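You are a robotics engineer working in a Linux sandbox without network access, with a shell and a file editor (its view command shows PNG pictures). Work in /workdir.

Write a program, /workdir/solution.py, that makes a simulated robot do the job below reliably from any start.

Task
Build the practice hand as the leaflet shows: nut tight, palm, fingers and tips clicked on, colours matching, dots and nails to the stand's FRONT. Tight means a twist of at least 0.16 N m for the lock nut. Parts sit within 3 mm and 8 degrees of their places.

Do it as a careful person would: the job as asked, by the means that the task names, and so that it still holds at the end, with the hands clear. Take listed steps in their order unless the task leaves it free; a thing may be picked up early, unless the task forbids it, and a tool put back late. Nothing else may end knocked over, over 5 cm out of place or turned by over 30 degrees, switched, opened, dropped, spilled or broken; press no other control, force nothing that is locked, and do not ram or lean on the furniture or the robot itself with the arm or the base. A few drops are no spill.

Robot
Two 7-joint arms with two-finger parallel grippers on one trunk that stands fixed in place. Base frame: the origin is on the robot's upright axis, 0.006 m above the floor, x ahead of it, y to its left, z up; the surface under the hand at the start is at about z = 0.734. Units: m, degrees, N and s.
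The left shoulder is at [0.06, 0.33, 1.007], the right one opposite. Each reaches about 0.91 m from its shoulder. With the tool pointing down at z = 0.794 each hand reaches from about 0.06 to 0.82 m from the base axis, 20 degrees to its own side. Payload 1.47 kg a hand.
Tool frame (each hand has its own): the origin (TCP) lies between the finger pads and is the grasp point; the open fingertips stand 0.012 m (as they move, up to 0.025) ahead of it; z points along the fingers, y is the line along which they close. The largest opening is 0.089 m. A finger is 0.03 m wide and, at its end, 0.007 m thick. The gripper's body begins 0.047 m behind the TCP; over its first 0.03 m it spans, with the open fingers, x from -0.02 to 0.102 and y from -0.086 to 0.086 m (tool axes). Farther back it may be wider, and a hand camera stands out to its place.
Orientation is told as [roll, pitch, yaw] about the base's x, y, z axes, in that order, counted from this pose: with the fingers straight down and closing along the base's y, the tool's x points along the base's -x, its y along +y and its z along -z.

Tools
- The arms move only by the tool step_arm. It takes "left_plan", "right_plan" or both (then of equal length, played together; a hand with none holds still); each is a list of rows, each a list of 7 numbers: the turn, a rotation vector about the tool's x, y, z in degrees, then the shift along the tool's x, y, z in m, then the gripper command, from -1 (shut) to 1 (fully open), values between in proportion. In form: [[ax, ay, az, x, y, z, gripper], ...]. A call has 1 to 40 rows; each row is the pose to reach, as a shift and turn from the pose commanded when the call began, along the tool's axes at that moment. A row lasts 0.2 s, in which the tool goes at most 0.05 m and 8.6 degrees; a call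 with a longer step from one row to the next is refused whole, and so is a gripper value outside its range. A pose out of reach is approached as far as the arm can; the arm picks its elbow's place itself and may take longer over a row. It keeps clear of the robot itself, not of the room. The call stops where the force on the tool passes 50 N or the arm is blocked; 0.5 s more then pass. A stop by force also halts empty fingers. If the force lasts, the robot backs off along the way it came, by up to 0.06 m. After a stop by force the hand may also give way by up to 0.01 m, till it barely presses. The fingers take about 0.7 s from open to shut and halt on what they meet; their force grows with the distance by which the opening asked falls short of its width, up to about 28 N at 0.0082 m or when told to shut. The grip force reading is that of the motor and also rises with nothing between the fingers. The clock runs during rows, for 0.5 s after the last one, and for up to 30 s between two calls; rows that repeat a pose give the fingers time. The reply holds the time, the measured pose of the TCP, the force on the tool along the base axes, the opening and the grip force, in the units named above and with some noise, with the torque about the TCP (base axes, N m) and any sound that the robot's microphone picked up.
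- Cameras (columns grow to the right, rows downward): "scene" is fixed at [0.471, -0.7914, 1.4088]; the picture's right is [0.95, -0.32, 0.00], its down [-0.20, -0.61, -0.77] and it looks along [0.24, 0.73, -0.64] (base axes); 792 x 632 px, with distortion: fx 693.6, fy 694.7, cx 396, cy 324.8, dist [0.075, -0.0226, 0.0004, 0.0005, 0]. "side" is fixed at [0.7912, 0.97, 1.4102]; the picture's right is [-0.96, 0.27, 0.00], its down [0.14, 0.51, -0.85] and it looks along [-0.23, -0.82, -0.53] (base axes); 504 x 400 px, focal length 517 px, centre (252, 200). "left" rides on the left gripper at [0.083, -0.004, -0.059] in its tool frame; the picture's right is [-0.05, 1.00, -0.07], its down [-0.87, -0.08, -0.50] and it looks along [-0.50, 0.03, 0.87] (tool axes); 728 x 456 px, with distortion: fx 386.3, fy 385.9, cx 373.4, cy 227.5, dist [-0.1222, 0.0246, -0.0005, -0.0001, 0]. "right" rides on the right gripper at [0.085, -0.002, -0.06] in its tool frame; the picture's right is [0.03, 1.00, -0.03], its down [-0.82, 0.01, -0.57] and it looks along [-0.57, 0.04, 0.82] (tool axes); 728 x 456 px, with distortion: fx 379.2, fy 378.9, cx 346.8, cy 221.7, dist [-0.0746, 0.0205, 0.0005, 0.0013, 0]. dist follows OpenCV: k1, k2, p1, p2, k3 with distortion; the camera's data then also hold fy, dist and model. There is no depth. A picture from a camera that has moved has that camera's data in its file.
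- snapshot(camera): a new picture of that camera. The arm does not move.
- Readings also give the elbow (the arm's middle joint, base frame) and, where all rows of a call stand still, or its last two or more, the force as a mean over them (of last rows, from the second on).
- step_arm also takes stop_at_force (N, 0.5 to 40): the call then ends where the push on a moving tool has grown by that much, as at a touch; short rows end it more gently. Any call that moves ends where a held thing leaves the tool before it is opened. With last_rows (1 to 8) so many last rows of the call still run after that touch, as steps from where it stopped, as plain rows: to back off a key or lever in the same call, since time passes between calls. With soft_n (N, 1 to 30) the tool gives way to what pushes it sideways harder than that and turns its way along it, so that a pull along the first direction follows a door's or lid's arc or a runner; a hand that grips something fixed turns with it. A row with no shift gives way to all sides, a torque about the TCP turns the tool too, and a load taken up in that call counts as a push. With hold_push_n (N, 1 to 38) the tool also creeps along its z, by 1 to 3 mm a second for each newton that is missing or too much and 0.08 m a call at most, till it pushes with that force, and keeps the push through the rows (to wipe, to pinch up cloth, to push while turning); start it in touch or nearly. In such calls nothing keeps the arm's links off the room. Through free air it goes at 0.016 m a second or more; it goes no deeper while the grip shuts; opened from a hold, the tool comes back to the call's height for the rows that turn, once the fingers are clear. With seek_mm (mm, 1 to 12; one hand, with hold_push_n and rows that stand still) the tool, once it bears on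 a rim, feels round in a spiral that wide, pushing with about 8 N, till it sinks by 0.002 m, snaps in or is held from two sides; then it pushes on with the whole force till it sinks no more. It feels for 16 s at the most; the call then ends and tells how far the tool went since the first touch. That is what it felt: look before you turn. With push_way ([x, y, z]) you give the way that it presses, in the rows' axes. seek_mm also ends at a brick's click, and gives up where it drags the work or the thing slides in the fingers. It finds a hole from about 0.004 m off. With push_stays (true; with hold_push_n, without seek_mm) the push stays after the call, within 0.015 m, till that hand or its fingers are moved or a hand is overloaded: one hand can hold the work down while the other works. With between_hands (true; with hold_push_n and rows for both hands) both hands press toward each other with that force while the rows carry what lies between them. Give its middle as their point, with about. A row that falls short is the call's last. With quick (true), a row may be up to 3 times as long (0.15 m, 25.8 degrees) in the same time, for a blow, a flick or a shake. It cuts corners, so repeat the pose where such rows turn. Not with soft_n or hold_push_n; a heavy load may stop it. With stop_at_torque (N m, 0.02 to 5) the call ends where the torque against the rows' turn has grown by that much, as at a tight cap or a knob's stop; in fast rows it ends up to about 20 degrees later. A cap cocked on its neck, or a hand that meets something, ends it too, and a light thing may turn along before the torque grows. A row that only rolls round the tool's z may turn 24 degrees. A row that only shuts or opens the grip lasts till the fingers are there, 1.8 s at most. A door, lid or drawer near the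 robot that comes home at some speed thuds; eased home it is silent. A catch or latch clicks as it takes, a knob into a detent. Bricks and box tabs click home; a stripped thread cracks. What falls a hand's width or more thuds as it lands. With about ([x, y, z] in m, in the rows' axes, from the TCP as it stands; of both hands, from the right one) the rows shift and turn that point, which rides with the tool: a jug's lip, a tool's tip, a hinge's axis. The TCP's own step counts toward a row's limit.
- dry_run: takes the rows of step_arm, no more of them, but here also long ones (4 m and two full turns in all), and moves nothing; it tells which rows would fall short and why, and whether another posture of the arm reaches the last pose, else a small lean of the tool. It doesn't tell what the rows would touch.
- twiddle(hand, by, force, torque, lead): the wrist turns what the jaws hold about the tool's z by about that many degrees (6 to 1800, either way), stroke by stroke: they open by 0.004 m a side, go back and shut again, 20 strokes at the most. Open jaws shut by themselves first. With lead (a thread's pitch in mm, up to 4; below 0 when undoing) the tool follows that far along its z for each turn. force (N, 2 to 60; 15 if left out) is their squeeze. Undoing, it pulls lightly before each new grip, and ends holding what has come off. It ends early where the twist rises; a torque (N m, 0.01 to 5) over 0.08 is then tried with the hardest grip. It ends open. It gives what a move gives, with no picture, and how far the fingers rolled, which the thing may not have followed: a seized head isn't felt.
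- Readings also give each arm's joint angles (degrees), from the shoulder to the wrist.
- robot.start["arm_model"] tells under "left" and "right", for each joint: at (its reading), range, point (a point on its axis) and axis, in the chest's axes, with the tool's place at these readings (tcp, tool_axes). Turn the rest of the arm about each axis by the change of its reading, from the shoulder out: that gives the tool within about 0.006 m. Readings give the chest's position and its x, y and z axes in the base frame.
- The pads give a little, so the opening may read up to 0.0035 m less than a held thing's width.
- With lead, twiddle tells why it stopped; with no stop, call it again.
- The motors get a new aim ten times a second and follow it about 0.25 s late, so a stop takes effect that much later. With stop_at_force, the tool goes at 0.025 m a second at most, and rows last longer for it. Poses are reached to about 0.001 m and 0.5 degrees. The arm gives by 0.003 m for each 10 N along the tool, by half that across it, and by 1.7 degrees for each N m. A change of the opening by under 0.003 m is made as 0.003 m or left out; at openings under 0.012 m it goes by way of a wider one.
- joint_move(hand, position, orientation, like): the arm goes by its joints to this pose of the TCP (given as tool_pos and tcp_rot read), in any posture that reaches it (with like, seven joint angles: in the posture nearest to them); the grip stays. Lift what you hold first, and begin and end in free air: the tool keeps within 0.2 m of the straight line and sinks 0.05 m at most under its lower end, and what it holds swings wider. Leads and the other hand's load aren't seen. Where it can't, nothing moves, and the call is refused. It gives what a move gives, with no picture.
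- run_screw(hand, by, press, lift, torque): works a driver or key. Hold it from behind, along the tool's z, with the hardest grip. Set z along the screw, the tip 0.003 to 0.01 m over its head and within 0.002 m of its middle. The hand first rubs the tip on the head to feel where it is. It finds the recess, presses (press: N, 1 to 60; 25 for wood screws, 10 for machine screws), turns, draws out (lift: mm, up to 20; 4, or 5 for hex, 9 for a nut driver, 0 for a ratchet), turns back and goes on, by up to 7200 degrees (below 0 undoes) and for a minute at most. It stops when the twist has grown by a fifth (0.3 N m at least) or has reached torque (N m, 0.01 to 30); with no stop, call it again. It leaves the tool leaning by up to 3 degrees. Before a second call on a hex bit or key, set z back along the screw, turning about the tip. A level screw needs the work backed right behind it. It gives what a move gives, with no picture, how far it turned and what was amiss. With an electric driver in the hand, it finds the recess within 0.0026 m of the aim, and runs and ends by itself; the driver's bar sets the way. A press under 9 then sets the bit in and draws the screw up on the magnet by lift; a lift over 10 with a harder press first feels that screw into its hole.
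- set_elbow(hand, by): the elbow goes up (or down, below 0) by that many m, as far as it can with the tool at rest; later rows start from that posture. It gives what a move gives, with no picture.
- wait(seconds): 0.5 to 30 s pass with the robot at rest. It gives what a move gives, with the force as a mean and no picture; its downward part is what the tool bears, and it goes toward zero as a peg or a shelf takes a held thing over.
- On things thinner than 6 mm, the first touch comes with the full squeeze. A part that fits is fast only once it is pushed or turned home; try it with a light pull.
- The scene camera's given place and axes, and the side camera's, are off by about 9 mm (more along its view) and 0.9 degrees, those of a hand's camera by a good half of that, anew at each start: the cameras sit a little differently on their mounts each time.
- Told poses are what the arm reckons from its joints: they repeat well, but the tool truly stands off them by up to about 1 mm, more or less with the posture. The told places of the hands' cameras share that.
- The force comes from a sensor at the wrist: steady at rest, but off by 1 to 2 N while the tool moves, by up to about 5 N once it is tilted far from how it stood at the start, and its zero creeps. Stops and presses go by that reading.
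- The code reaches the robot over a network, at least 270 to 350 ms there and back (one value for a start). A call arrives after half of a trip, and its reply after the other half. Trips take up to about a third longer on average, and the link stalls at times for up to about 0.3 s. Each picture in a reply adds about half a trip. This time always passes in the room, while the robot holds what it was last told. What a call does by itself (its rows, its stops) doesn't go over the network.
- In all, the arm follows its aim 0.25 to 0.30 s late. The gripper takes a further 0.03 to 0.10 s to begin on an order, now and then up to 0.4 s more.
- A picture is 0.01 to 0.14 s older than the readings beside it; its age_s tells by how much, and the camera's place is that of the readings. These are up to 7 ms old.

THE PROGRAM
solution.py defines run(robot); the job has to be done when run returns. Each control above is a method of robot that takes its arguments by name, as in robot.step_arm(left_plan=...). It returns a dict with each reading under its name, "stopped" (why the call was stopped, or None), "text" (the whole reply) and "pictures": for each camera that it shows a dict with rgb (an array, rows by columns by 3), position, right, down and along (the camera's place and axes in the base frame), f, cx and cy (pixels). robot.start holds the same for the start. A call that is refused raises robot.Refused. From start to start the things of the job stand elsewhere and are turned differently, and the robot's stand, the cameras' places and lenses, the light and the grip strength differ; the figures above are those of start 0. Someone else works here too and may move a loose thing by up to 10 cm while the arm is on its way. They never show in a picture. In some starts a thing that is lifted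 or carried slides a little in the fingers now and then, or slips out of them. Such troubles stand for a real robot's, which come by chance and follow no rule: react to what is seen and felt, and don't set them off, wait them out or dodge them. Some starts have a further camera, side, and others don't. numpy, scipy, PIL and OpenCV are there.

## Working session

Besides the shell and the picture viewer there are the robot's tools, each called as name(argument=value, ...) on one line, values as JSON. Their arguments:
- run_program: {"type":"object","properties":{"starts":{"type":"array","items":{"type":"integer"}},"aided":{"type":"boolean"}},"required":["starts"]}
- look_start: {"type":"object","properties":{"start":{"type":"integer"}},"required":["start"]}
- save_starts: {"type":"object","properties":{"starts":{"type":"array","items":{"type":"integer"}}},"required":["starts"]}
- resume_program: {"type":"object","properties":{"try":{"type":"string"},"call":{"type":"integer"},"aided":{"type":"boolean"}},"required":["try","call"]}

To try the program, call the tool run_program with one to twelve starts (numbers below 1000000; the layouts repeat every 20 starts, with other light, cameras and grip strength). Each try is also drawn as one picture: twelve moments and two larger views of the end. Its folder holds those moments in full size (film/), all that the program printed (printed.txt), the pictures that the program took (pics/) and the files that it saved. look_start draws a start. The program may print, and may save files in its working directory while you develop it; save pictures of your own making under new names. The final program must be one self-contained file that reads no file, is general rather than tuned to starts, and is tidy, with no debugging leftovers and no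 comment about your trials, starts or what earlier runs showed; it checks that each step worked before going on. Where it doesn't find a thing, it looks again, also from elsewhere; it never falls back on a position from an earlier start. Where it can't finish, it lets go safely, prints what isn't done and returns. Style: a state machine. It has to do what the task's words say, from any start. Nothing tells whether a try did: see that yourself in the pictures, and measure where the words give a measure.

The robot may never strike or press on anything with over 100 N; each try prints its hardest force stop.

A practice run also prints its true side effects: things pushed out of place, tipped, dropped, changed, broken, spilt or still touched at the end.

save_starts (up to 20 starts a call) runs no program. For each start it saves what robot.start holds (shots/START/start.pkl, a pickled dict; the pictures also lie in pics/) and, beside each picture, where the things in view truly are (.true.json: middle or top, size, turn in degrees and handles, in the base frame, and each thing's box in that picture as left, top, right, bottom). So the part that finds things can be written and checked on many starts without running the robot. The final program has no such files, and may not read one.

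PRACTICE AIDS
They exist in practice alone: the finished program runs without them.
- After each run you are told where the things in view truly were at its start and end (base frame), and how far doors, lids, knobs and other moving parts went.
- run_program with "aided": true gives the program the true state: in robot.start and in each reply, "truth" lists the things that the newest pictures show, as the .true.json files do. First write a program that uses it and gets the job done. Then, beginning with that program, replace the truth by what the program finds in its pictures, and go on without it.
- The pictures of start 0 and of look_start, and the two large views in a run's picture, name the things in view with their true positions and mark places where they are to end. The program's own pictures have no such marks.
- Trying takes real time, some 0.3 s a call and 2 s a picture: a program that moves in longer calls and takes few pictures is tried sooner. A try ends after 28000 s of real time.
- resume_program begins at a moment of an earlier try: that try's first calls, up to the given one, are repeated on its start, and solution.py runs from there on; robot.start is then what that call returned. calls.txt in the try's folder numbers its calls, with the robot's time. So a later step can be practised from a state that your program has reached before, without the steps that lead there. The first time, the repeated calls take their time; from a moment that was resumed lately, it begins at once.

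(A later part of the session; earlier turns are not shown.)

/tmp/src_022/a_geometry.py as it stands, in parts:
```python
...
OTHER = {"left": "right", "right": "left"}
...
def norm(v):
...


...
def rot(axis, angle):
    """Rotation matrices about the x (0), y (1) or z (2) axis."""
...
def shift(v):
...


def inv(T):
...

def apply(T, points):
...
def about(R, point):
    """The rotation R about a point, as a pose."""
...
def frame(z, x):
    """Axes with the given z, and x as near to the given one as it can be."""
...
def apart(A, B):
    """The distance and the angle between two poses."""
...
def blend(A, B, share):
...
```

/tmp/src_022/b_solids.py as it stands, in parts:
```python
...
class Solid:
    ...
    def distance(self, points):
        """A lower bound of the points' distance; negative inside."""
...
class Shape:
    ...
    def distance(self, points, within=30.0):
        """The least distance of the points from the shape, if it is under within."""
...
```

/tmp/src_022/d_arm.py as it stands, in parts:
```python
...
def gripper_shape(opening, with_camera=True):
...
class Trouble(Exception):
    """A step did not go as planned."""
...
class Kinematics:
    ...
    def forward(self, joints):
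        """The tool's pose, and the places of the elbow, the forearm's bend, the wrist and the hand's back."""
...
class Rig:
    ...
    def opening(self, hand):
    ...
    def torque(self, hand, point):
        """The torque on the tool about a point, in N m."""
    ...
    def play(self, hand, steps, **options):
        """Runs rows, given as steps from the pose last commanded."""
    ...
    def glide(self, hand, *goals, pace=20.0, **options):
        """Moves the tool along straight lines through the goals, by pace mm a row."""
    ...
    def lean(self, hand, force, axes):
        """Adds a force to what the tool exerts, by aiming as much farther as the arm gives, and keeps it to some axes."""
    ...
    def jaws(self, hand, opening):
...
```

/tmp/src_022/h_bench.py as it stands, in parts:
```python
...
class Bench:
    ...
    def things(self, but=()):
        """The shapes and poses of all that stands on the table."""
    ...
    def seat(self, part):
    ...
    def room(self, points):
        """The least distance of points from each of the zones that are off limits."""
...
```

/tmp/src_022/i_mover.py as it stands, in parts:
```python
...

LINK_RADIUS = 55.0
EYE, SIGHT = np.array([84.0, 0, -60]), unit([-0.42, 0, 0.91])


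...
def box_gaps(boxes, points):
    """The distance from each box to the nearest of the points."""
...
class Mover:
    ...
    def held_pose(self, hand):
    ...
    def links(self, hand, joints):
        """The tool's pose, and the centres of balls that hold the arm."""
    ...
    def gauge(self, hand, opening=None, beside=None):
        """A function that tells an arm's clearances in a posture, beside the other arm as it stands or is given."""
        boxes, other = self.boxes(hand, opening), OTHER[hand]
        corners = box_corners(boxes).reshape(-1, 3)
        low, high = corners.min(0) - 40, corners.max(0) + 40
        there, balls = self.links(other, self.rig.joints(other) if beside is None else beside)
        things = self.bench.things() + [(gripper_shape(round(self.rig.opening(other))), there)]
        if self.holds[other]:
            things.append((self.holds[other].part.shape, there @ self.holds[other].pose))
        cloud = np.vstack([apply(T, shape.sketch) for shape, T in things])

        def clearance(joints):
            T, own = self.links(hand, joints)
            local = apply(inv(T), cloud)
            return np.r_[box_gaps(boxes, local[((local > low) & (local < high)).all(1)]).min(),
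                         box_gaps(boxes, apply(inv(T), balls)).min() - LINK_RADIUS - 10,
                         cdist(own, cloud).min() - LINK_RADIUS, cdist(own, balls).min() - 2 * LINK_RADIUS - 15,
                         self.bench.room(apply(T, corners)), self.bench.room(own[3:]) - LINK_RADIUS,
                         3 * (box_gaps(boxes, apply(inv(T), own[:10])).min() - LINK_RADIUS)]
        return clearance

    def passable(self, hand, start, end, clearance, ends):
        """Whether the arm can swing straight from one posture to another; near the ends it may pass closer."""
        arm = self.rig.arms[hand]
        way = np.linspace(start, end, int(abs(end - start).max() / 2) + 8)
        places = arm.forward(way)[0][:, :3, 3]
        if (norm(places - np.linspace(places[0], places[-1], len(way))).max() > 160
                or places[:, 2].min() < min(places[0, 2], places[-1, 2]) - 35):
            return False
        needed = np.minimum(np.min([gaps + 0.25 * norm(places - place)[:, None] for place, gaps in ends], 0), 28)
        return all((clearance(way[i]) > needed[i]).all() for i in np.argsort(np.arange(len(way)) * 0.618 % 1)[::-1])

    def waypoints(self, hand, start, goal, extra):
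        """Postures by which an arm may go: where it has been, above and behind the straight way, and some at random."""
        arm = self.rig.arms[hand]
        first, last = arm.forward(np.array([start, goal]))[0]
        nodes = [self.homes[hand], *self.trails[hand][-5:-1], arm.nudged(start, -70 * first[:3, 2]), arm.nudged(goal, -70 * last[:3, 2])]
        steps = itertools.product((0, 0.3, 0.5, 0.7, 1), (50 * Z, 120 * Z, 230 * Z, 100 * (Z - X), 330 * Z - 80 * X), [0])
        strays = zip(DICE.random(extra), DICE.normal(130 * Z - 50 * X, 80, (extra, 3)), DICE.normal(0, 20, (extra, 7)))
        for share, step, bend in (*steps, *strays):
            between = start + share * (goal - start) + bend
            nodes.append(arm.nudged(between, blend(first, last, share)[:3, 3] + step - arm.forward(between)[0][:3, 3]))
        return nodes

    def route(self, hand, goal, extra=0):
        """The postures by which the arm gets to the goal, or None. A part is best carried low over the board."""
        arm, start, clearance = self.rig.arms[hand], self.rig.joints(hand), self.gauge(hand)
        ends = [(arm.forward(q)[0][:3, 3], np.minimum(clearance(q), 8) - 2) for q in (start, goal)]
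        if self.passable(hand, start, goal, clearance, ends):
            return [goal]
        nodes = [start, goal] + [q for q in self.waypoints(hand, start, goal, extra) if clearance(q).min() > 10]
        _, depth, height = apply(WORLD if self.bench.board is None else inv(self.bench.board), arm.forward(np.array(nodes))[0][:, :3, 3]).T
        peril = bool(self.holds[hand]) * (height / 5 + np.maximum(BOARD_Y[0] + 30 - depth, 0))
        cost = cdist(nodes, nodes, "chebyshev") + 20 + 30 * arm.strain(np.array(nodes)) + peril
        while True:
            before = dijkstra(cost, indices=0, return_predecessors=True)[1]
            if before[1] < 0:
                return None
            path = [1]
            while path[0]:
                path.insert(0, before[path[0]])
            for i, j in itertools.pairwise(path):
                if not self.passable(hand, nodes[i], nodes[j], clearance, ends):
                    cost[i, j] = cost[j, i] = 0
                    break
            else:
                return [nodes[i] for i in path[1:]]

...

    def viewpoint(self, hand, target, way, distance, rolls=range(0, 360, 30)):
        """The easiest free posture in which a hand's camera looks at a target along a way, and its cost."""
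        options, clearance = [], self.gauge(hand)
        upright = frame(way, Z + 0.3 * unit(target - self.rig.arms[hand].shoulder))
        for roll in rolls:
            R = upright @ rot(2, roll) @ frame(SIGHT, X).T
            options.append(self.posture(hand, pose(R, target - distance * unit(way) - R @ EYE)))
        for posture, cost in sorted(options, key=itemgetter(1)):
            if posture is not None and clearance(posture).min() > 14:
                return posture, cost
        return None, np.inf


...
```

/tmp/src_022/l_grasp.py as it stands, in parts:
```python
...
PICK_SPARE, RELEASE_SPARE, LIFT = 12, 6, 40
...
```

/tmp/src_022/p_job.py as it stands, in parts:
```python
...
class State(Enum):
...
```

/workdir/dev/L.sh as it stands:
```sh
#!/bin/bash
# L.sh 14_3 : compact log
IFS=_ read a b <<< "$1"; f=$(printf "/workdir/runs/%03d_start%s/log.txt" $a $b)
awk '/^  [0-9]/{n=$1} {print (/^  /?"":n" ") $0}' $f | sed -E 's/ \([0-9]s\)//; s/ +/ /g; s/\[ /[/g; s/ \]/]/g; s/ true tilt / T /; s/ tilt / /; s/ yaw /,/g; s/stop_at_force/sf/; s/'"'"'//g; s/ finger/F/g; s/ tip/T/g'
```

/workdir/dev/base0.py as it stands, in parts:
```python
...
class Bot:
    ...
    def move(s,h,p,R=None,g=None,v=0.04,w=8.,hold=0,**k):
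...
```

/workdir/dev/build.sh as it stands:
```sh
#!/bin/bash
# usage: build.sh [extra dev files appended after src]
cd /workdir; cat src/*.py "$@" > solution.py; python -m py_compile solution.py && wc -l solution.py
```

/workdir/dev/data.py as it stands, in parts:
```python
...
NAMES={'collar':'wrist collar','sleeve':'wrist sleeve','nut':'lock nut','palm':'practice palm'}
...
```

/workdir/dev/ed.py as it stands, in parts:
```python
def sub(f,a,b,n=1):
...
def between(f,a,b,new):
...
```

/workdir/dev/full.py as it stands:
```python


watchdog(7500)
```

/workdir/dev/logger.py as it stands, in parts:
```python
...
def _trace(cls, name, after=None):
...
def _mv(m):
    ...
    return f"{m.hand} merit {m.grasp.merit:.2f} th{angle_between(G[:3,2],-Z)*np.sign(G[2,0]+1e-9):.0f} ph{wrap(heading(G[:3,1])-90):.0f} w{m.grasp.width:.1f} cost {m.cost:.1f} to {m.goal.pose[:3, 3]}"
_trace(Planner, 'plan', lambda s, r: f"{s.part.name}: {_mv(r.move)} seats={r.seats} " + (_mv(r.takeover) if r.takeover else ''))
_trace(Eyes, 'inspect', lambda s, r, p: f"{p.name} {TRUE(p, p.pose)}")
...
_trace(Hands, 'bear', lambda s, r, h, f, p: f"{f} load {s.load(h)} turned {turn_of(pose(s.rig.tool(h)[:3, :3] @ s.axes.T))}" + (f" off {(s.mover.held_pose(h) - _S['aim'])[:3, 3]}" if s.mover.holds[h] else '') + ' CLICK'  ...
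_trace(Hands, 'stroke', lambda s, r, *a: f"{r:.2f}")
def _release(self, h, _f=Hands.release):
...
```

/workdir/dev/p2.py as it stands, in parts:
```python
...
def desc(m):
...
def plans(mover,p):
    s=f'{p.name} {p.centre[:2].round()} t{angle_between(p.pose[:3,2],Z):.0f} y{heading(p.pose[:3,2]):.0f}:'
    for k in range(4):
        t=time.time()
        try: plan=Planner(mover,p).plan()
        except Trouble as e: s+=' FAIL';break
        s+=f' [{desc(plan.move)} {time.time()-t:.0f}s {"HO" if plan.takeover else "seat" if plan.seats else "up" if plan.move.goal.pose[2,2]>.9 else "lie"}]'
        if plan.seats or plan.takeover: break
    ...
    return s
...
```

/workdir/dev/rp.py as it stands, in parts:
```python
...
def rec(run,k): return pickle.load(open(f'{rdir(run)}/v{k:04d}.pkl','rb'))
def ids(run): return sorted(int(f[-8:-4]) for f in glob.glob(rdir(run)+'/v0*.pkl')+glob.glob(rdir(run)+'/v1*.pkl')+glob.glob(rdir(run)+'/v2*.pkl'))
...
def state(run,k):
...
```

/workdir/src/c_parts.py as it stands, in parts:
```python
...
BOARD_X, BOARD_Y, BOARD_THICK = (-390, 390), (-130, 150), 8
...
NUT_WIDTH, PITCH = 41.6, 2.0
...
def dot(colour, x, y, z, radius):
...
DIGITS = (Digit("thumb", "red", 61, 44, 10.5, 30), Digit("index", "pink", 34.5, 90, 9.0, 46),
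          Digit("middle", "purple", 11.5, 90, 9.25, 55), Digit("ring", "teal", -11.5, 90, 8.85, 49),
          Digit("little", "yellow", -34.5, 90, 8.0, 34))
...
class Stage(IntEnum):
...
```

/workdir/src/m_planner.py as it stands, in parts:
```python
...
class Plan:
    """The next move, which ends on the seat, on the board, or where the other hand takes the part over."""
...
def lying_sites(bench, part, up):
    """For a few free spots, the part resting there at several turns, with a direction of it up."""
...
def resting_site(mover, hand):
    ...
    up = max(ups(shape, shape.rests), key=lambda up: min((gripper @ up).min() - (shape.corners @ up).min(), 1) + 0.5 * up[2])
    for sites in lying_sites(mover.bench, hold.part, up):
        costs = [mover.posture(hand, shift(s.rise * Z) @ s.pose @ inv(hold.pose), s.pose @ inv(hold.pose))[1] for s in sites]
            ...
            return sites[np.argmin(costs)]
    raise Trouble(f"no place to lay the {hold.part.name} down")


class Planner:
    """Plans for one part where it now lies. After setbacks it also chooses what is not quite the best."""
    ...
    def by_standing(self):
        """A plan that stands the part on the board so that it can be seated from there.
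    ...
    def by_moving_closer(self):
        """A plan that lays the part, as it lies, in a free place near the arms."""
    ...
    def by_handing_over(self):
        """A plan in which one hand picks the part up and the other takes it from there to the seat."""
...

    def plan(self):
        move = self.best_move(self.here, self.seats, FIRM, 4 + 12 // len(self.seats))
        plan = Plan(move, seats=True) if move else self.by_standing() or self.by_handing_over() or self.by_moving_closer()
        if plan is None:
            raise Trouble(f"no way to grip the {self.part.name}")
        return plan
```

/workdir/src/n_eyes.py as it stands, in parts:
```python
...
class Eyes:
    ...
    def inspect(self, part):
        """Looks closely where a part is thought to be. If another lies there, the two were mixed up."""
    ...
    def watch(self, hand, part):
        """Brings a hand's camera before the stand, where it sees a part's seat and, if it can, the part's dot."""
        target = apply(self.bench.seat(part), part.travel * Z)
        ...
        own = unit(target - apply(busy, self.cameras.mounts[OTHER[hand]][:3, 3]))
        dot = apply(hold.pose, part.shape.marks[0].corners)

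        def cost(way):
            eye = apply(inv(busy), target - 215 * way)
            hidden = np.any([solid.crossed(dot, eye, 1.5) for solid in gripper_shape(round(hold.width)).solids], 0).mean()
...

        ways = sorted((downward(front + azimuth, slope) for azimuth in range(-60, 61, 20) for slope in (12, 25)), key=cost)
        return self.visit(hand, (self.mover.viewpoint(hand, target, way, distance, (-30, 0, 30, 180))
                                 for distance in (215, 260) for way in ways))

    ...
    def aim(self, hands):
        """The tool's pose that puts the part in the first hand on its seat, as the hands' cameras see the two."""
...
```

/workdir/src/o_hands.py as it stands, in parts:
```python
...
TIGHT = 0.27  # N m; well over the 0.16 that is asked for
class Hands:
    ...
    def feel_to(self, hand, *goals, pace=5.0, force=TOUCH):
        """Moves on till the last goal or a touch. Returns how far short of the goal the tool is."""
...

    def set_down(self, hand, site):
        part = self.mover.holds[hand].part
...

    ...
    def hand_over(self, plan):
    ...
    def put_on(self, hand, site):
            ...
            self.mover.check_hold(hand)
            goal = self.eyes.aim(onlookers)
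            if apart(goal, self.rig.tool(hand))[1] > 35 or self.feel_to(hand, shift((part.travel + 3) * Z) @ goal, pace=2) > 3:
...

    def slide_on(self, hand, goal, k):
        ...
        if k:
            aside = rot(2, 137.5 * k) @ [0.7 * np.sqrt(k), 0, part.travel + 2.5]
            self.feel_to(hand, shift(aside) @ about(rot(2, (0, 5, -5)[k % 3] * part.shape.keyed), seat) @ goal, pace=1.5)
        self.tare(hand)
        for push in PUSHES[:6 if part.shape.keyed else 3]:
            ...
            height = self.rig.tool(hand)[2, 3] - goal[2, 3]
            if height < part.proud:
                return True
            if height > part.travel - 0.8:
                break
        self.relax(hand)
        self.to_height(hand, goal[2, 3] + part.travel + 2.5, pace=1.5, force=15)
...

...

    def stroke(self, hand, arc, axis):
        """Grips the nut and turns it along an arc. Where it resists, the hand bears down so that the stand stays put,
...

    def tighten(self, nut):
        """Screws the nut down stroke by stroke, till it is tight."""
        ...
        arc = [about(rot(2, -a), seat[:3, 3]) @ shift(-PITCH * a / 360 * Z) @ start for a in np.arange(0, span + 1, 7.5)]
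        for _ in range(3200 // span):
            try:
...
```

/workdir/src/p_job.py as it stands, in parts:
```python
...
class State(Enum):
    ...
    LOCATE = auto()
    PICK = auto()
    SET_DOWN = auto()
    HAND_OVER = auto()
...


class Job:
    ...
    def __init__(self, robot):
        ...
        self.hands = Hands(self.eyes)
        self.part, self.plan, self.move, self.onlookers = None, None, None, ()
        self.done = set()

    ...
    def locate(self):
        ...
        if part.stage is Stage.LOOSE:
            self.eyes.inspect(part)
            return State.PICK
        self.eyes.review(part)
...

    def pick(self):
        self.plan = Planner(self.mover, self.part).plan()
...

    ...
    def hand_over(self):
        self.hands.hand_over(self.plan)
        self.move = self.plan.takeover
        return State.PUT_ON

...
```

View /workdir/v/m.png

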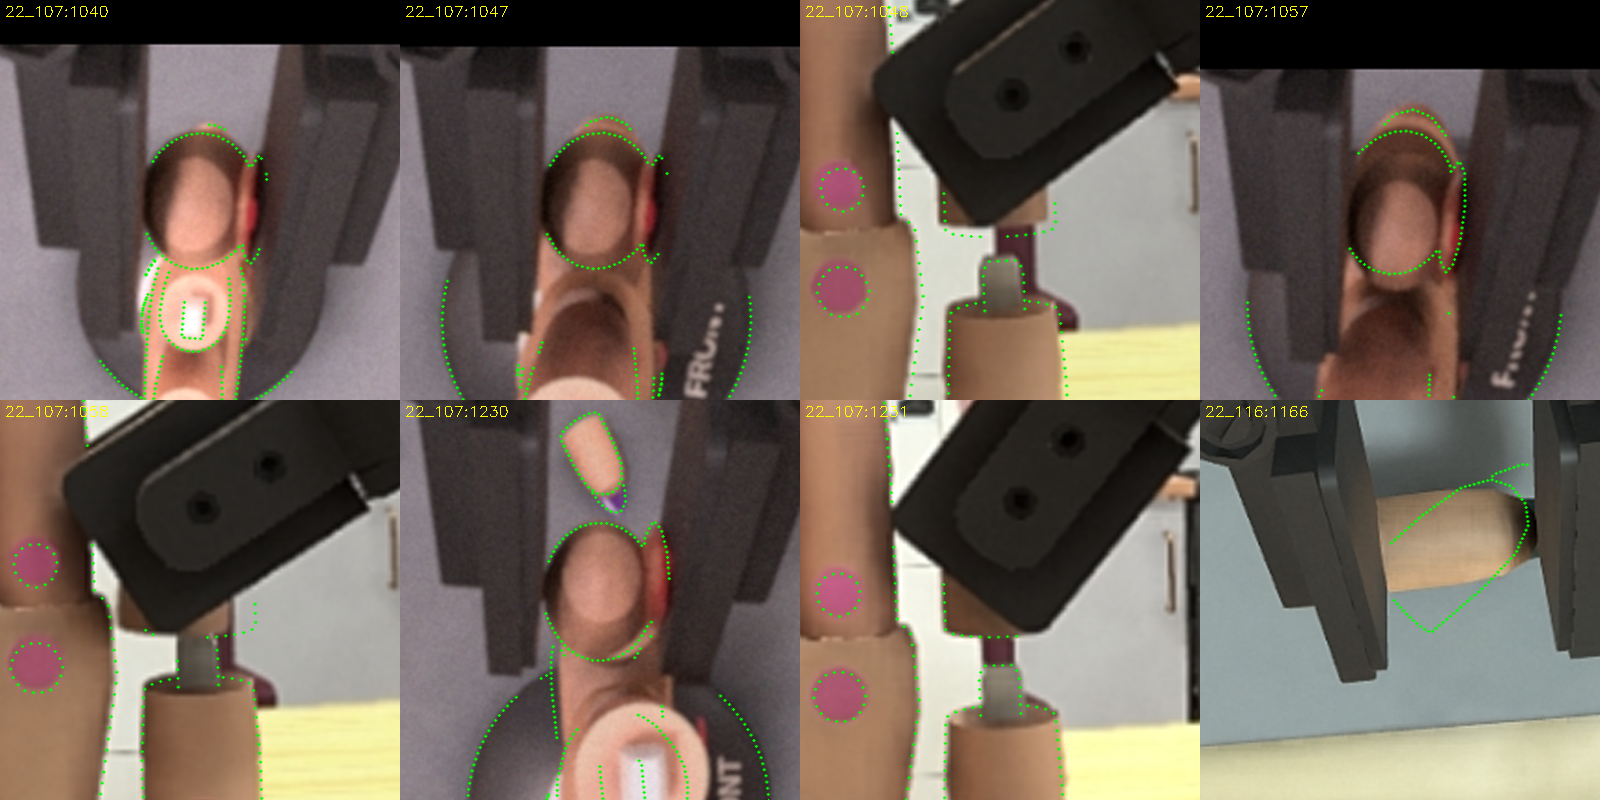

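```bash
cd /workdir/dev; python - <<'E'
from ed import *
M='src/i_mover.py'
# separate clearances for things and the other gripper
between(M,'''        things = self.bench.things() + [(gripper_shape(round(self.rig.opening(other))), there)]''','''                         self.bench.room(apply(T, corners))''','''        grip = [(gripper_shape(round(self.rig.opening(other))), there)]
        if self.holds[other]:
            grip.append((self.holds[other].part.shape, there @ self.holds[other].pose))
        clouds = [np.vstack([apply(T, shape.sketch) for shape, T in things]) for things in (grip, self.bench.things()) if things]

        def clearance(joints):
            T, own = self.links(hand, joints)
            gaps = []
            for cloud in clouds:
                local = apply(inv(T), cloud)
                gaps += [box_gaps(boxes, local[((local > low) & (local < high)).all(1)]).min(), cdist(own, cloud).min() - LINK_RADIUS]
            return np.r_[gaps, box_gaps(boxes, apply(inv(T), balls)).min() - LINK_RADIUS - 10,
                         cdist(own, balls).min() - 2 * LINK_RADIUS - 15,
''')
between(M,'''        way = np.linspace(start, end, int(''','''                or places[:, 2].min()''','''        shares = np.sin(np.linspace(0, np.pi / 2, int(abs(end - start).max() / 2) + 8))[:, None] ** 2
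        way = start + shares * (end - start)
        places = arm.forward(way)[0][:, :3, 3]
        if (norm(places - places[0] - shares * (places[-1] - places[0])).max() > 160
''')
sub(M,'''(height / 5 + np.maximum(BOARD_Y[0] + 30 - depth, 0))''','''((height / 30) ** 2 + 2 * np.maximum(BOARD_Y[0] + 40 - depth, 0))''')
sub(M,'''(50 * Z, 120 * Z, 230 * Z, 100 * (Z - X), 330 * Z - 80 * X)''','''DETOURS''')
sub(M,'''LINK_RADIUS = 55.0
''','''LINK_RADIUS = 55.0
DETOURS = (50 * Z, 120 * Z, 170 * Z, 230 * Z, 70 * Z + 50 * X, 100 * (Z - X), 330 * Z - 80 * X)
''')
between(M,'''    def viewpoint(''','''        upright = frame(way''','''    def viewpoint(self, hand, target, way, distance, rolls=range(0, 360, 30), besides=(None,)):
        """The easiest posture, free beside some of the other arm, in which a hand's camera looks at a target, and its cost."""
        options, gauges = [], [self.gauge(hand, beside=beside) for beside in besides]
''')
sub(M,'''            if posture is not None and clearance(posture).min() > 14:''','''            if posture is not None and all(clearance(posture).min() > 14 for clearance in gauges):''')

N='src/n_eyes.py'
sub(N,'''        """Brings a hand's camera before the stand, where it sees a part's seat and, if it can, the part's dot."""''',
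'''        """Brings a hand's camera before the stand, out of the other's way, to see a part's seat and, if it can, its dot."""''')
sub(N,'''        dot = apply(hold.pose, part.shape.marks[0].corners)
''','''        dot = apply(hold.pose, part.shape.marks[0].corners)
        seated = shift(-(part.travel + 7) * Z) @ busy
        course = [self.mover.posture(OTHER[hand], T)[0] for T in (blend(busy, seated, 0.5), seated, seated @ shift(-55 * Z))]
''')
sub(N,'''(-30, 0, 30, 180))''','''(-30, 0, 30, 180), [None, *course])''')

H='src/o_hands.py'
sub(H,'''            goal = self.eyes.aim(onlookers)''','''            goal = self.eyes.aim(onlookers if tries < 16 else [hand])''')
sub(H,'''about(rot(2, (0, 5, -5)[k % 3] * part.shape.keyed), seat)''','''about(rot(2, twist), seat)''')
sub(H,'''part.travel + 2.5]
''','''part.travel + 2.5]
            twist = (0, 1, -1)[k % 3] * (4 + k / 2) * part.shape.keyed
''')
sub(H,'''            if height < part.proud:
                return True
            if height > part.travel - 0.8:
                break
''','''            if height > part.travel - 0.8 or norm(self.mover.held_pose(hand)[:2, 3] - seat[:2]) > 5.5:
                break
            if height < part.proud:
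                return True
''')
between(H,'''    def stroke(self, hand, arc, axis):''','''    def tighten(''','''    def grip_nut(self, hand):
        self.rig.jaws(hand, 0)
        if abs(self.rig.opening(hand) - NUT_WIDTH) > 4:
            self.rig.jaws(hand, NUT_WIDTH + PICK_SPARE)
            raise Trouble("the jaws missed the nut")

    def stroke(self, hand, arc, axis):
        """Turns the nut along an arc. Tells whether it resists."""
        self.grip_nut(hand)
        stopped = self.rig.glide(hand, *arc, stop_at_torque=0.3)["stopped"]
        twist = self.rig.torque(hand, axis)[2]
        self.rig.jaws(hand, NUT_WIDTH + 8)
        return bool(stopped) or twist - self.rig.torque(hand, axis)[2] > 0.13

    def snug(self, hand, axis):
        """Turns the nut on in small steps, bearing down so that the stand stays put. Returns the twist that it then bears."""
        free, twist = self.rig.torque(hand, axis)[2], 0
        self.grip_nut(hand)
        self.rig.lean(hand, -8 * Z, self.rig.tool(hand)[:3, :3])
        for _ in range(12):
            tool = self.rig.tool(hand)
            self.rig.play(hand, [inv(tool) @ about(rot(2, -0.4 - 2 * (TIGHT - twist)), axis) @ tool] * 3)
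            twist = self.rig.torque(hand, axis)[2] - free
            if twist >= TIGHT:
                break
        self.rig.jaws(hand, NUT_WIDTH + 8)
        return twist

''')
between(H,'''        for _ in range(3200 // span):''',None,'''        nut.pose, nut.fast = seat, False
        for _ in range(3200 // span):
            nut.fast = self.stroke(hand, arc, seat[:3, 3]) and self.snug(hand, seat[:3, 3]) >= TIGHT
            if nut.fast:
                break
            self.rig.glide(hand, *arc[np.argmin([apart(T, self.rig.tool(hand))[1] for T in arc])::-1])
        self.feel_to(hand, self.rig.tool(hand) @ shift(-45 * Z), force=10)


''')

P='src/m_planner.py'
between(P,'''    for sites in lying_sites(mover.bench, hold.part, up):''','''    raise Trouble(f"no place''','''    clearance = mover.gauge(hand)
    for sites in lying_sites(mover.bench, hold.part, up):
        options = [(*mover.posture(hand, shift(s.rise * Z) @ s.pose @ inv(hold.pose), s.pose @ inv(hold.pose)), s) for s in sites]
        for posture, _, site in sorted(options, key=itemgetter(1)):
            if posture is not None and clearance(posture).min() > 2:
                return site
''')
between(P,'''        plan = Plan(move, seats=True) if move''',None,'''        return Plan(move, seats=True) if move else self.by_standing() or self.by_handing_over() or self.by_moving_closer()


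''')
sub(P,'''    def plan(self):
''','''    def plan(self):
        """The best plan, or None if there is no way to grip the part."""
''')
J='src/p_job.py'
sub(J,'''    PICK = auto()
''','''    PLAN = auto()
    MAKE_ROOM = auto()
    PICK = auto()
''')
sub(J,'''            self.eyes.inspect(part)
            return State.PICK''','''            self.eyes.inspect(part)
            return State.PLAN''')
between(J,'''    def pick(self):''','''    def set_down(''','''    def plan(self):
        self.course = Planner(self.mover, self.part).plan()
        return State.PICK if self.course else State.MAKE_ROOM

    def make_room(self):
        """Where there is no way to grip a part, a loose one beside it is laid elsewhere."""
        blocked = self.part
        cloud = apply(blocked.pose, blocked.shape.sketch)
        gaps = {part: part.shape.distance(apply(inv(part.pose), cloud), 60) for part in self.bench.parts
                if part is not blocked and part.pose is not None and part.stage is Stage.LOOSE}
        if min(gaps.values(), default=60) >= 60:
            raise Trouble(f"no way to grip the {blocked.name}")
        blocked.setbacks += 1
        self.part = min(gaps, key=lambda part: gaps[part] + 20 * part.setbacks)
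        self.eyes.inspect(self.part)
        self.course = Planner(self.mover, self.part).by_moving_closer()
        if self.course is None:
            raise Trouble(f"no way to make room for the {blocked.name}")
        return State.PICK

    def pick(self):
        self.move = self.course.move
        self.hands.pick(self.part, self.move)
        return State.PUT_ON if self.course.seats else State.HAND_OVER if self.course.takeover else State.SET_DOWN

''')
sub(J,'''        self.hands.hand_over(self.plan)
        self.move = self.plan.takeover''','''        self.hands.hand_over(self.course)
        self.move = self.course.takeover''')
sub(J,'self.part, self.plan, self.move,','self.part, self.course, self.move,')
sub('dev/logger.py','''lambda s, r: f"{s.part.name}: {_mv(r.move)}''','''lambda s, r: 'NONE !!' if r is None else f"{s.part.name}: {_mv(r.move)}''')
sub('dev/logger.py','''_trace(Hands, 'stroke', lambda s, r, *a: f"{r:.2f}")''','''_trace(Hands, 'snug', lambda s, r, *a: f"{r:.2f}")''')
sub('dev/p2.py','''        try: plan=Planner(mover,p).plan()
        except Trouble as e: s+=' FAIL';break''','''        plan=Planner(mover,p).plan()
        if not plan: s+=' FAIL';break''')
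E
./build.sh dev/logger.py dev/full.py; cat > p6.py <<'E'
from rp import *
from p2 import plans,desc
eyes,K,TR=state('22_119',479);p=K['palm'];q=K['ring tip']
print(plans(eyes.mover,p));cloud=apply(p.pose,p.shape.sketch)
print({x.name:round(x.shape.distance(apply(inv(x.pose),cloud),60)) for x in eyes.bench.parts if x is not p and x.pose is not None})
c=Planner(eyes.mover,q).by_moving_closer();print(c and desc(c.move));q.pose=c.move.goal.pose;print(plans(eyes.mover,p))
E
timeout 600 python p6.py
```

```text
2644 solution.py
palm [755. -40.] t95 y-18: [l m0.12 th100 ph80 c4 d6 2s lie] [r m0.77 th95 ph90 c0 d8 4s lie] [r m0.88 th90 ph90 c-4 d11 7s HO]
{'collar': 60, 'sleeve': 60, 'nut': 60, 'thumb finger': 60, 'index finger': 60, 'middle finger': 60, 'ring finger': 60, 'little finger': 60, 'thumb tip': 30, 'index tip': 60, 'middle tip': 60, 'ring tip': 14}
r m0.88 th90 ph71 c-2 d3
palm [ 707. -165.] t93 y-10: [r m0.88 th90 ph90 c-4 d11 7s HO]
```

```bash
cd /workdir/dev; cat > z1.py <<'E'
from rp import *
for run in sys.argv[1:]:
    t=rec(run,ids(run)[-1])['truth'];S=t['practice hand stand'];Y_=lambda n:t[NAMES[n]]['yaw'];TL=lambda n:t[NAMES[n]]['tilt']
    print(run,'stand',S['yaw'],'palm',Y_('palm')-S['yaw'],TL('palm'),'F',[(Y_(d.name+' finger')-Y_('palm'),TL(d.name+' finger')) for d in DIGITS],'T',[(Y_(d.name+' tip')-Y_(d.name+' finger'),TL(d.name+' tip')) for d in DIGITS])
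E
python z1.py 22_101 22_106 22_107 22_116 22_118 22_115 | sed 's/\.0//g'
```

```text
22_101 stand -96 palm 1 0 F [(0, 0), (-2, 0), (1, 0), (0, 0), (0, 0)] T [(0, 0), (1, 0), (-4, 0), (-1, 3), (1, 2)]
22_106 stand -98 palm 4 0 F [(0, 0), (0, 0), (0, 0), (0, 0), (2, 0)] T [(-4, 0), (3, 0), (-3, 0), (0, 1), (-2, 3)]
22_107 stand -96 palm 2 0 F [(1, 0), (0, 0), (0, 0), (1, 0), (1, 0)] T [(-3, 0), (0, 0), (2, 0), (3, 1), (4, 3)]
22_116 stand -88 palm 0 0 F [(1, 0), (2, 0), (0, 0), (0, 0), (3, 0)] T [(-1, 0), (1, 0), (5, 1), (3, 0), (-1, 1)]
22_118 stand -88 palm 0 0 F [(0, 0), (-2, 0), (1, 0), (-1, 0), (1, 0)] T [(4, 0), (3, 0), (-1, 0), (0, 1), (-2, 2)]
22_115 stand -89 palm 1 0 F [(-3, 0), (-2, 0), (-1, 0), (-2, 0), (-1, 0)] T [(-3, 0), (1, 0), (1, 0), (2, 0), (0, 1)]
```

```bash
cd /workdir/dev; printf '\n\nwatchdog(5500)\n' > full.py; ./build.sh dev/logger.py dev/full.py
```

```text
2644 solution.py
```

run_program(starts=[215,219,206,208], aided=true)

```text
start 215: the program ran to its end; ended at 2771 s after 1553 calls; force stops 0; side effects: none; picture: runs/023_start215/film.png
truly, at the start (base frame, m): wrist collar middle [0.56, 0.447, 0.763], turned 165.0 degrees; wrist sleeve middle [0.676, -0.118, 0.782], turned 32.0 degrees; lock nut middle [0.617, 0.482, 0.762], turned -23.0 degrees; practice palm middle [0.739, -0.015, 0.77], turned -158.0 degrees; practice thumb middle [0.549, 0.18, 0.766], turned -93.0 degrees; practice index finger middle [0.72, 0.53, 0.784], turned 62.0 degrees; practice middle finger middle [0.727, 0.303, 0.788], turned -145.0 degrees; practice ring finger middle [0.721, 0.463, 0.785], turned 83.0 degrees; practice little finger middle [0.706, 0.389, 0.764], turned 146.0 degrees; red nail fingertip middle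 [0.661, -0.224, 0.757], turned 70.0 degrees; pink nail fingertip middle [0.596, 0.035, 0.764], turned 33.0 degrees; purple nail fingertip middle [0.56, 0.053, 0.764], turned 147.0 degrees; teal nail fingertip middle [0.54, -0.1, 0.756], turned -141.0 degrees; yellow nail fingertip middle [0.712, -0.196, 0.763], turned -47.0 degrees
truly, at the end (base frame, m): wrist collar middle [0.678, 0.193, 0.783], turned 42.0 degrees; wrist sleeve middle [0.677, 0.193, 0.808], turned 105.0 degrees; lock nut middle [0.677, 0.193, 0.84], turned -149.0 degrees; practice palm middle [0.678, 0.179, 0.899], turned -87.0 degrees; practice thumb middle [0.68, 0.132, 0.912], turned -86.0 degrees; practice index finger middle [0.679, 0.158, 0.966], turned -89.0 degrees; practice middle finger middle [0.678, 0.181, 0.971], turned -88.0 degrees; practice ring finger middle [0.677, 0.204, 0.968], turned -87.0 degrees; practice little finger middle [0.676, 0.227, 0.96], turned -88.0 degrees; red nail fingertip middle [0.68, 0.132, 0.939], turned -87.0 degrees; pink nail fingertip middle [0.678, 0.158, 1.001], turned -88.0 degrees; purple nail fingertip middle [0.677, 0.181, 1.011], turned -88.0 degrees; teal nail fingertip middle [0.676, 0.204, 1.004], turned -89.0 degrees; yellow nail fingertip middle [0.675, 0.227, 0.99], turned -88.0 degrees; guest towel middle [0.641, -0.389, 0.769], its own corners [[0.596, -0.343, 0.751], [0.657, -0.404, 0.754], [0.723, -0.487, 0.754], [0.69, -0.282, 0.753]], 35% lying open; practice hand stand middle [0.677, 0.193, 0.81], turned -88.0 degrees
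put_on: the thumb finger can't be lined up in this grip
put_on: the thumb finger can't be lined up in this grip
put_on: the thumb finger can't be lined up in this grip
put_on: the thumb finger can't be lined up in this grip
pick: the little finger slipped out of the jaws
put_on: the index tip can't be lined up in this grip
The practice hand is built.

start 219: the program ran to its end; ended at 2472 s after 1324 calls; force stops 0; side effects: none; picture: runs/023_start219/film.png
truly, at the start (base frame, m): wrist collar middle [0.579, 0.282, 0.764], turned -71.0 degrees; wrist sleeve middle [0.676, -0.161, 0.783], turned 119.0 degrees; lock nut middle [0.625, 0.408, 0.763], turned 57.0 degrees; practice palm middle [0.754, -0.04, 0.773], turned 72.0 degrees; practice thumb middle [0.575, 0.143, 0.767], turned 157.0 degrees; practice index finger middle [0.726, 0.458, 0.766], turned 63.0 degrees; practice middle finger middle [0.751, 0.257, 0.789], turned -19.0 degrees; practice ring finger middle [0.754, 0.419, 0.786], turned 66.0 degrees; practice little finger middle [0.732, 0.323, 0.778], turned 40.0 degrees; red nail fingertip middle [0.665, -0.257, 0.762], turned 153.0 degrees; pink nail fingertip middle [0.582, -0.024, 0.765], turned -55.0 degrees; purple nail fingertip middle [0.573, 0.098, 0.765], turned -39.0 degrees; teal nail fingertip middle [0.686, -0.076, 0.765], turned -141.0 degrees; yellow nail fingertip middle [0.634, -0.312, 0.756], turned 131.0 degrees; guest towel middle [0.621, -0.432, 0.77], its own corners [[0.579, -0.383, 0.752], [0.636, -0.447, 0.755], [0.697, -0.535, 0.755], [0.676, -0.328, 0.754]], 35% lying open
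truly, at the end (base frame, m): wrist collar middle [0.693, 0.147, 0.784], turned -79.0 degrees; wrist sleeve middle [0.693, 0.146, 0.809], turned 148.0 degrees; lock nut middle [0.693, 0.146, 0.841], turned -43.0 degrees; practice palm middle [0.692, 0.132, 0.9], turned -92.0 degrees; practice thumb middle [0.69, 0.085, 0.913], turned -91.0 degrees; practice index finger middle [0.691, 0.112, 0.967], turned -94.0 degrees; practice middle finger middle [0.692, 0.135, 0.971], turned -92.0 degrees; practice ring finger middle [0.693, 0.158, 0.968], turned -92.0 degrees; practice little finger middle [0.694, 0.181, 0.961], turned -92.0 degrees; red nail fingertip middle [0.69, 0.085, 0.941], turned -92.0 degrees; pink nail fingertip middle [0.691, 0.112, 1.002], turned -92.0 degrees; purple nail fingertip middle [0.692, 0.135, 1.011], turned -93.0 degrees; teal nail fingertip middle [0.692, 0.158, 1.005], turned -93.0 degrees; yellow nail fingertip middle [0.693, 0.181, 0.99], turned -96.0 degrees; guest towel middle [0.621, -0.432, 0.77], its own corners [[0.579, -0.383, 0.752], [0.636, -0.447, 0.755], [0.697, -0.535, 0.755], [0.676, -0.328, 0.754]], 35% lying open
pick: the nut is no longer where it was
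set_down: the part has turned in the jaws
The practice hand is built.

start 206: the program ran to its end; ended at 2475 s after 1329 calls; force stops 0; side effects: none; picture: runs/023_start206/film.png
truly, at the start (base frame, m): wrist collar middle [0.859, 0.123, 0.748], turned 63.0 degrees; wrist sleeve middle [0.647, -0.113, 0.767], turned 70.0 degrees; lock nut middle [0.676, 0.351, 0.747], turned 75.0 degrees; practice palm middle [0.741, -0.081, 0.756], turned 51.0 degrees; practice thumb middle [0.784, 0.301, 0.751], turned 5.0 degrees; practice index finger middle [0.755, 0.414, 0.769], turned -86.0 degrees; practice middle finger middle [0.749, 0.189, 0.773], turned 154.0 degrees; practice ring finger middle [0.746, 0.351, 0.77], turned -169.0 degrees; practice little finger middle [0.748, 0.259, 0.763], turned -1.0 degrees; red nail fingertip middle [0.694, -0.344, 0.742], turned 95.0 degrees; pink nail fingertip middle [0.781, -0.277, 0.749], turned 2.0 degrees; purple nail fingertip middle [0.587, -0.006, 0.746], turned 95.0 degrees; teal nail fingertip middle [0.582, -0.286, 0.741], turned 176.0 degrees; yellow nail fingertip middle [0.627, -0.218, 0.748], turned -35.0 degrees; staff t-shirt middle [0.726, 0.632, 0.783], its own corners (two of the hem, then the upper outer ends) [[0.766, 0.732, 0.739], [0.748, 0.699, 0.739], [0.683, 0.728, 0.768], [0.698, 0.728, 0.741]], the middle of its top edge [0.705, 0.573, 0.816], 12% lying open; wash tub middle [0.72, 0.628, 0.773], turned 1.0 degrees
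truly, at the end (base frame, m): wrist collar middle [0.724, 0.083, 0.768], turned 61.0 degrees; wrist sleeve middle [0.724, 0.084, 0.793], turned 98.0 degrees; lock nut middle [0.723, 0.083, 0.825], turned -59.0 degrees; practice palm middle [0.724, 0.07, 0.885], turned -89.0 degrees; practice thumb middle [0.725, 0.022, 0.897], turned -89.0 degrees; practice index finger middle [0.724, 0.049, 0.951], turned -89.0 degrees; practice middle finger middle [0.723, 0.072, 0.956], turned -90.0 degrees; practice ring finger middle [0.723, 0.095, 0.953], turned -90.0 degrees; practice little finger middle [0.723, 0.118, 0.945], turned -90.0 degrees; red nail fingertip middle [0.724, 0.022, 0.925], turned -91.0 degrees; pink nail fingertip middle [0.723, 0.049, 0.987], turned -88.0 degrees; purple nail fingertip middle [0.723, 0.072, 0.996], turned -85.0 degrees; teal nail fingertip middle [0.723, 0.095, 0.99], turned -89.0 degrees; yellow nail fingertip middle [0.722, 0.118, 0.975], turned -88.0 degrees; guest towel middle [0.685, -0.498, 0.754], its own corners [[0.64, -0.451, 0.736], [0.701, -0.512, 0.739], [0.766, -0.596, 0.739], [0.734, -0.391, 0.739]], 35% lying open
set_down: joint_move was refused: it found no way there; nothing moved
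The practice hand is built.

start 208: the program ran to its end; ended at 2324 s after 1249 calls; force stops 0; side effects: none; picture: runs/023_start208/film.png
truly, at the start (base frame, m): wrist collar middle [0.628, 0.309, 0.764], turned -75.0 degrees; wrist sleeve middle [0.725, -0.216, 0.783], turned -177.0 degrees; lock nut middle [0.58, 0.377, 0.763], turned 125.0 degrees; practice palm middle [0.713, -0.032, 0.773], turned -12.0 degrees; practice thumb middle [0.739, 0.33, 0.767], turned 106.0 degrees; practice index finger middle [0.674, 0.446, 0.784], turned 49.0 degrees; practice middle finger middle [0.708, 0.258, 0.765], turned -86.0 degrees; practice ring finger middle [0.687, 0.403, 0.786], turned 69.0 degrees; practice little finger middle [0.698, 0.293, 0.778], turned -59.0 degrees; red nail fingertip middle [0.679, -0.156, 0.766], turned 19.0 degrees; pink nail fingertip middle [0.587, -0.083, 0.765], turned -40.0 degrees; purple nail fingertip middle [0.559, 0.04, 0.765], turned -114.0 degrees; teal nail fingertip middle [0.841, -0.071, 0.765], turned 158.0 degrees; yellow nail fingertip middle [0.706, -0.272, 0.76], turned -74.0 degrees
truly, at the end (base frame, m): wrist collar middle [0.675, 0.126, 0.784], turned -43.0 degrees; wrist sleeve middle [0.675, 0.126, 0.809], turned 175.0 degrees; lock nut middle [0.675, 0.125, 0.841], turned 38.0 degrees; practice palm middle [0.676, 0.112, 0.9], turned -84.0 degrees; practice thumb middle [0.681, 0.065, 0.913], turned -86.0 degrees; practice index finger middle [0.678, 0.091, 0.967], turned -86.0 degrees; practice middle finger middle [0.676, 0.114, 0.971], turned -83.0 degrees; practice ring finger middle [0.674, 0.137, 0.968], turned -83.0 degrees; practice little finger middle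 [0.671, 0.159, 0.961], turned -84.0 degrees; red nail fingertip middle [0.681, 0.065, 0.94], turned -90.0 degrees; pink nail fingertip middle [0.678, 0.091, 1.002], turned -85.0 degrees; purple nail fingertip middle [0.676, 0.114, 1.012], turned -84.0 degrees; teal nail fingertip middle [0.673, 0.136, 1.006], turned -85.0 degrees; yellow nail fingertip middle [0.671, 0.159, 0.99], turned -82.0 degrees; guest towel middle [0.678, -0.458, 0.769], its own corners [[0.63, -0.414, 0.751], [0.695, -0.47, 0.755], [0.767, -0.549, 0.754], [0.719, -0.347, 0.754]], 35% lying open; staff t-shirt middle [0.637, 0.672, 0.798], its own corners (two of the hem, then the upper outer ends) [[0.67, 0.775, 0.754], [0.654, 0.741, 0.754], [0.587, 0.765, 0.784], [0.602, 0.766, 0.756]], the middle of its top edge [0.621, 0.612, 0.831], 12% lying open
The practice hand is built.
```

```bash
cd /workdir/dev; cat > F.sh <<'E'
#!/bin/bash
/workdir/dev/L.sh $1 | awk -v a=$2 -v b=$3 '$1>=a && $1<=b' | grep -vE "${4:-snap|joint|step_|bear|withdraw}" | cut -c1-185
E
chmod +x F.sh; for r in 215 219 206 208; do ./L.sh 23_$r | grep -E '!!|snug' | cut -c1-150; echo; done; python z1.py 23_215 23_219 23_206 23_208 | sed 's/\.0//g'
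```

```text
310 snug 0.37
481 !! put_on [thumbF] n481: the thumbF cant be lined up in this grip
529 !! put_on [thumbF] n529: the thumbF cant be lined up in this grip
579 !! put_on [thumbF] n579: the thumbF cant be lined up in this grip
627 !! put_on [thumbF] n627: the thumbF cant be lined up in this grip
907 !! pick [littleF] n907: the littleF slipped out of the jaws
1191 !! put_on [indexT] n1191: the indexT cant be lined up in this grip

196 !! pick [nut] n196: the nut is no longer where it was
321 snug 0.46
343 plan NONE !!
364 !! set_down [ringT] n364: the part has turned in the jaws

335 snug 0.40
1212 !! set_down [littleT] n1213: joint_move was refused: it found no way there; nothing moved

294 snug 0.27

23_215 stand -88 palm 1 0 F [(1, 0), (-2, 0), (-1, 0), (0, 0), (-1, 0)] T [(-1, 0), (1, 0), (0, 1), (-2, 0), (0, 0)]
23_219 stand -92 palm 0 0 F [(1, 0), (-2, 0), (0, 0), (0, 0), (0, 0)] T [(-1, 0), (2, 0), (-1, 1), (-1, 1), (-4, 1)]
23_206 stand -89 palm 0 0 F [(0, 0), (0, 0), (-1, 0), (-1, 0), (-1, 0)] T [(-2, 0), (1, 2), (5, 1), (1, 1), (2, 3)]
23_208 stand -84 palm 0 0 F [(-2, 0), (-2, 0), (1, 0), (1, 0), (0, 0)] T [(-4, 0), (1, 0), (-1, 1), (-2, 1), (2, 0)]
```

```bash
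cd /workdir/dev; ./F.sh 23_215 445 468; ./F.sh 23_215 469 482 'snap|joint'; ./F.sh 23_215 483 680 | grep -E "plan"; ./F.sh 23_215 1160 1180 | grep plan; ./F.sh 23_215 1180 1192 'snap|joint'; echo; ./F.sh 23_219 343 366
```

```text
454 inspect thumbF [681.8 52. 776.] 0.3,50.4 | err [-0.2 0. -0.] T 0,50.0
454 plan thumbF: left merit 1.04 th20 ph-180 w19.5 cost -1.7 to [679.8 131.9 892.] seats=True 
454 pick thumbF
460 confirm thumbF q0.76 [681.8 52. 776.] 0.1,50.1 | err [-0.2 -0. -0.] T 0,50.0
465 sight_held q0.54 [682. 52. 816.8] 0.1,51.0 | err [-0. 0. 0.8] T 0,50.0 inhand [-14.5 -0.1 31.5]
465 put_on left
472 sight_held q0.20 [679.6 132.1 985.6] 0.4,-87.4 | err [0.6 0.1 0.6] T 0,-89.0 inhand [-14.5 -0.1 31.7]
 473 t914 step_ l [679.9 129.5 945.8] F [-0.2 -0.3 -1.1] Tz0.01 w19.7 {sf: 5.0} 
481 track s[0.64, 0.64, 0.64] [678.4 192.6] -87.8 true [678. 192.] -88.0
481 sight_held q0.22 [679.6 132.7 929.3] 0.8,88.2 | err [0.6 0.7 -0.7] T 0,-89.0 inhand [-15.2 -0. 32.5]
481 aim 2 [680.2 135.2 927.3] move [0.7 -0.6 -18.3] turn [0. -1.4 -176.1]
481 !! put_on [thumbF] n481: the thumbF cant be lined up in this grip
481 withdraw right
481 withdraw left
 482 t930 step_ l [679.2 129.2 1040.4] F [-0.6 -0.8 -1.3] Tz0.01 w19.7 {sf: 10} 
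505 plan thumbF: left merit 1.07 th15 ph-180 w19.5 cost -2.5 to [680.8 131.7 892.] seats=True 
552 plan thumbF: left merit 1.06 th20 ph-180 w19.5 cost -2.8 to [681.8 131.8 892.] seats=True 
603 plan thumbF: left merit 1.09 th15 ph-180 w19.5 cost -2.6 to [681. 131.7 892.] seats=True 
651 plan thumbF: left merit 1.15 th10 ph-170 w19.5 cost -2.7 to [682.3 131.8 892.] seats=True 
1164 plan indexT: left merit 0.86 th30 ph-180 w16.1 cost -1.8 to [679.2 158.3 984.] seats=True 
1181 sight_held q0.12 [679. 159. 1036.5] 3.8,-98.9 | err [-0. -3. 7.5] T 16,-87.0 inhand [-15.1 0.1 26.5]
 1182 t2122 step_ l [677.1 156.8 1030.6] F [-0.2 -0.7 -0.6] Tz0.01 w15.6 {sf: 5.0} 
1190 track s[0.75, 0.75, 0.75] [678. 192.6] -87.3 true [677. 193.] -88.0
1190 sight_held q0.17 [678.6 157.5 1017.4] 1.3,-87.4 | err [0.6 -4.5 8.4] T 13,-76.0 inhand [-13.7 0. 26.7]
1190 aim 2 [676.8 156.7 1013.6] move [-0.3 0.7 -17.1] turn [1.2 0.4 0.1]
 1191 t2135 step_ l [677.5 156.3 1029.3] F [1.1 -1. 3.7] Tz-0.01 w15.6 {sf: 5.0} 
1191 !! put_on [indexT] n1191: the indexT cant be lined up in this grip
1191 withdraw right
1191 withdraw left
 1192 t2139 step_ l [677.8 156.3 1092.] F [-0.2 -0.6 -0.7] Tz0.01 w15.6 {sf: 10} 

343 inspect palm [753.9 -39. 772.9] 94.6,72.6 | err [-0.1 0. -0.1] T 95,72.0
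343 plan NONE !!
354 inspect ringT [686.4 -75.4 765.5] 87.1,-140.6 | err [0.4 0.6 0.5] T 87,-141.0
354 pick ringT
359 confirm ringT q0.79 [686. -75.4 765.5] 87.1,-140.7 | err [0. 0.6 0.5] T 87,-141.0
364 sight_held q0.06 [684.5 -74.4 806.3] 87.4,-105.2 | err [0.5 -0.4 1.3] T 86,-140.0 inhand [-6.2 11.7 29.2]
364 set_down right
364 !! set_down [ringT] n364: the part has turned in the jaws
365 set_down right
```

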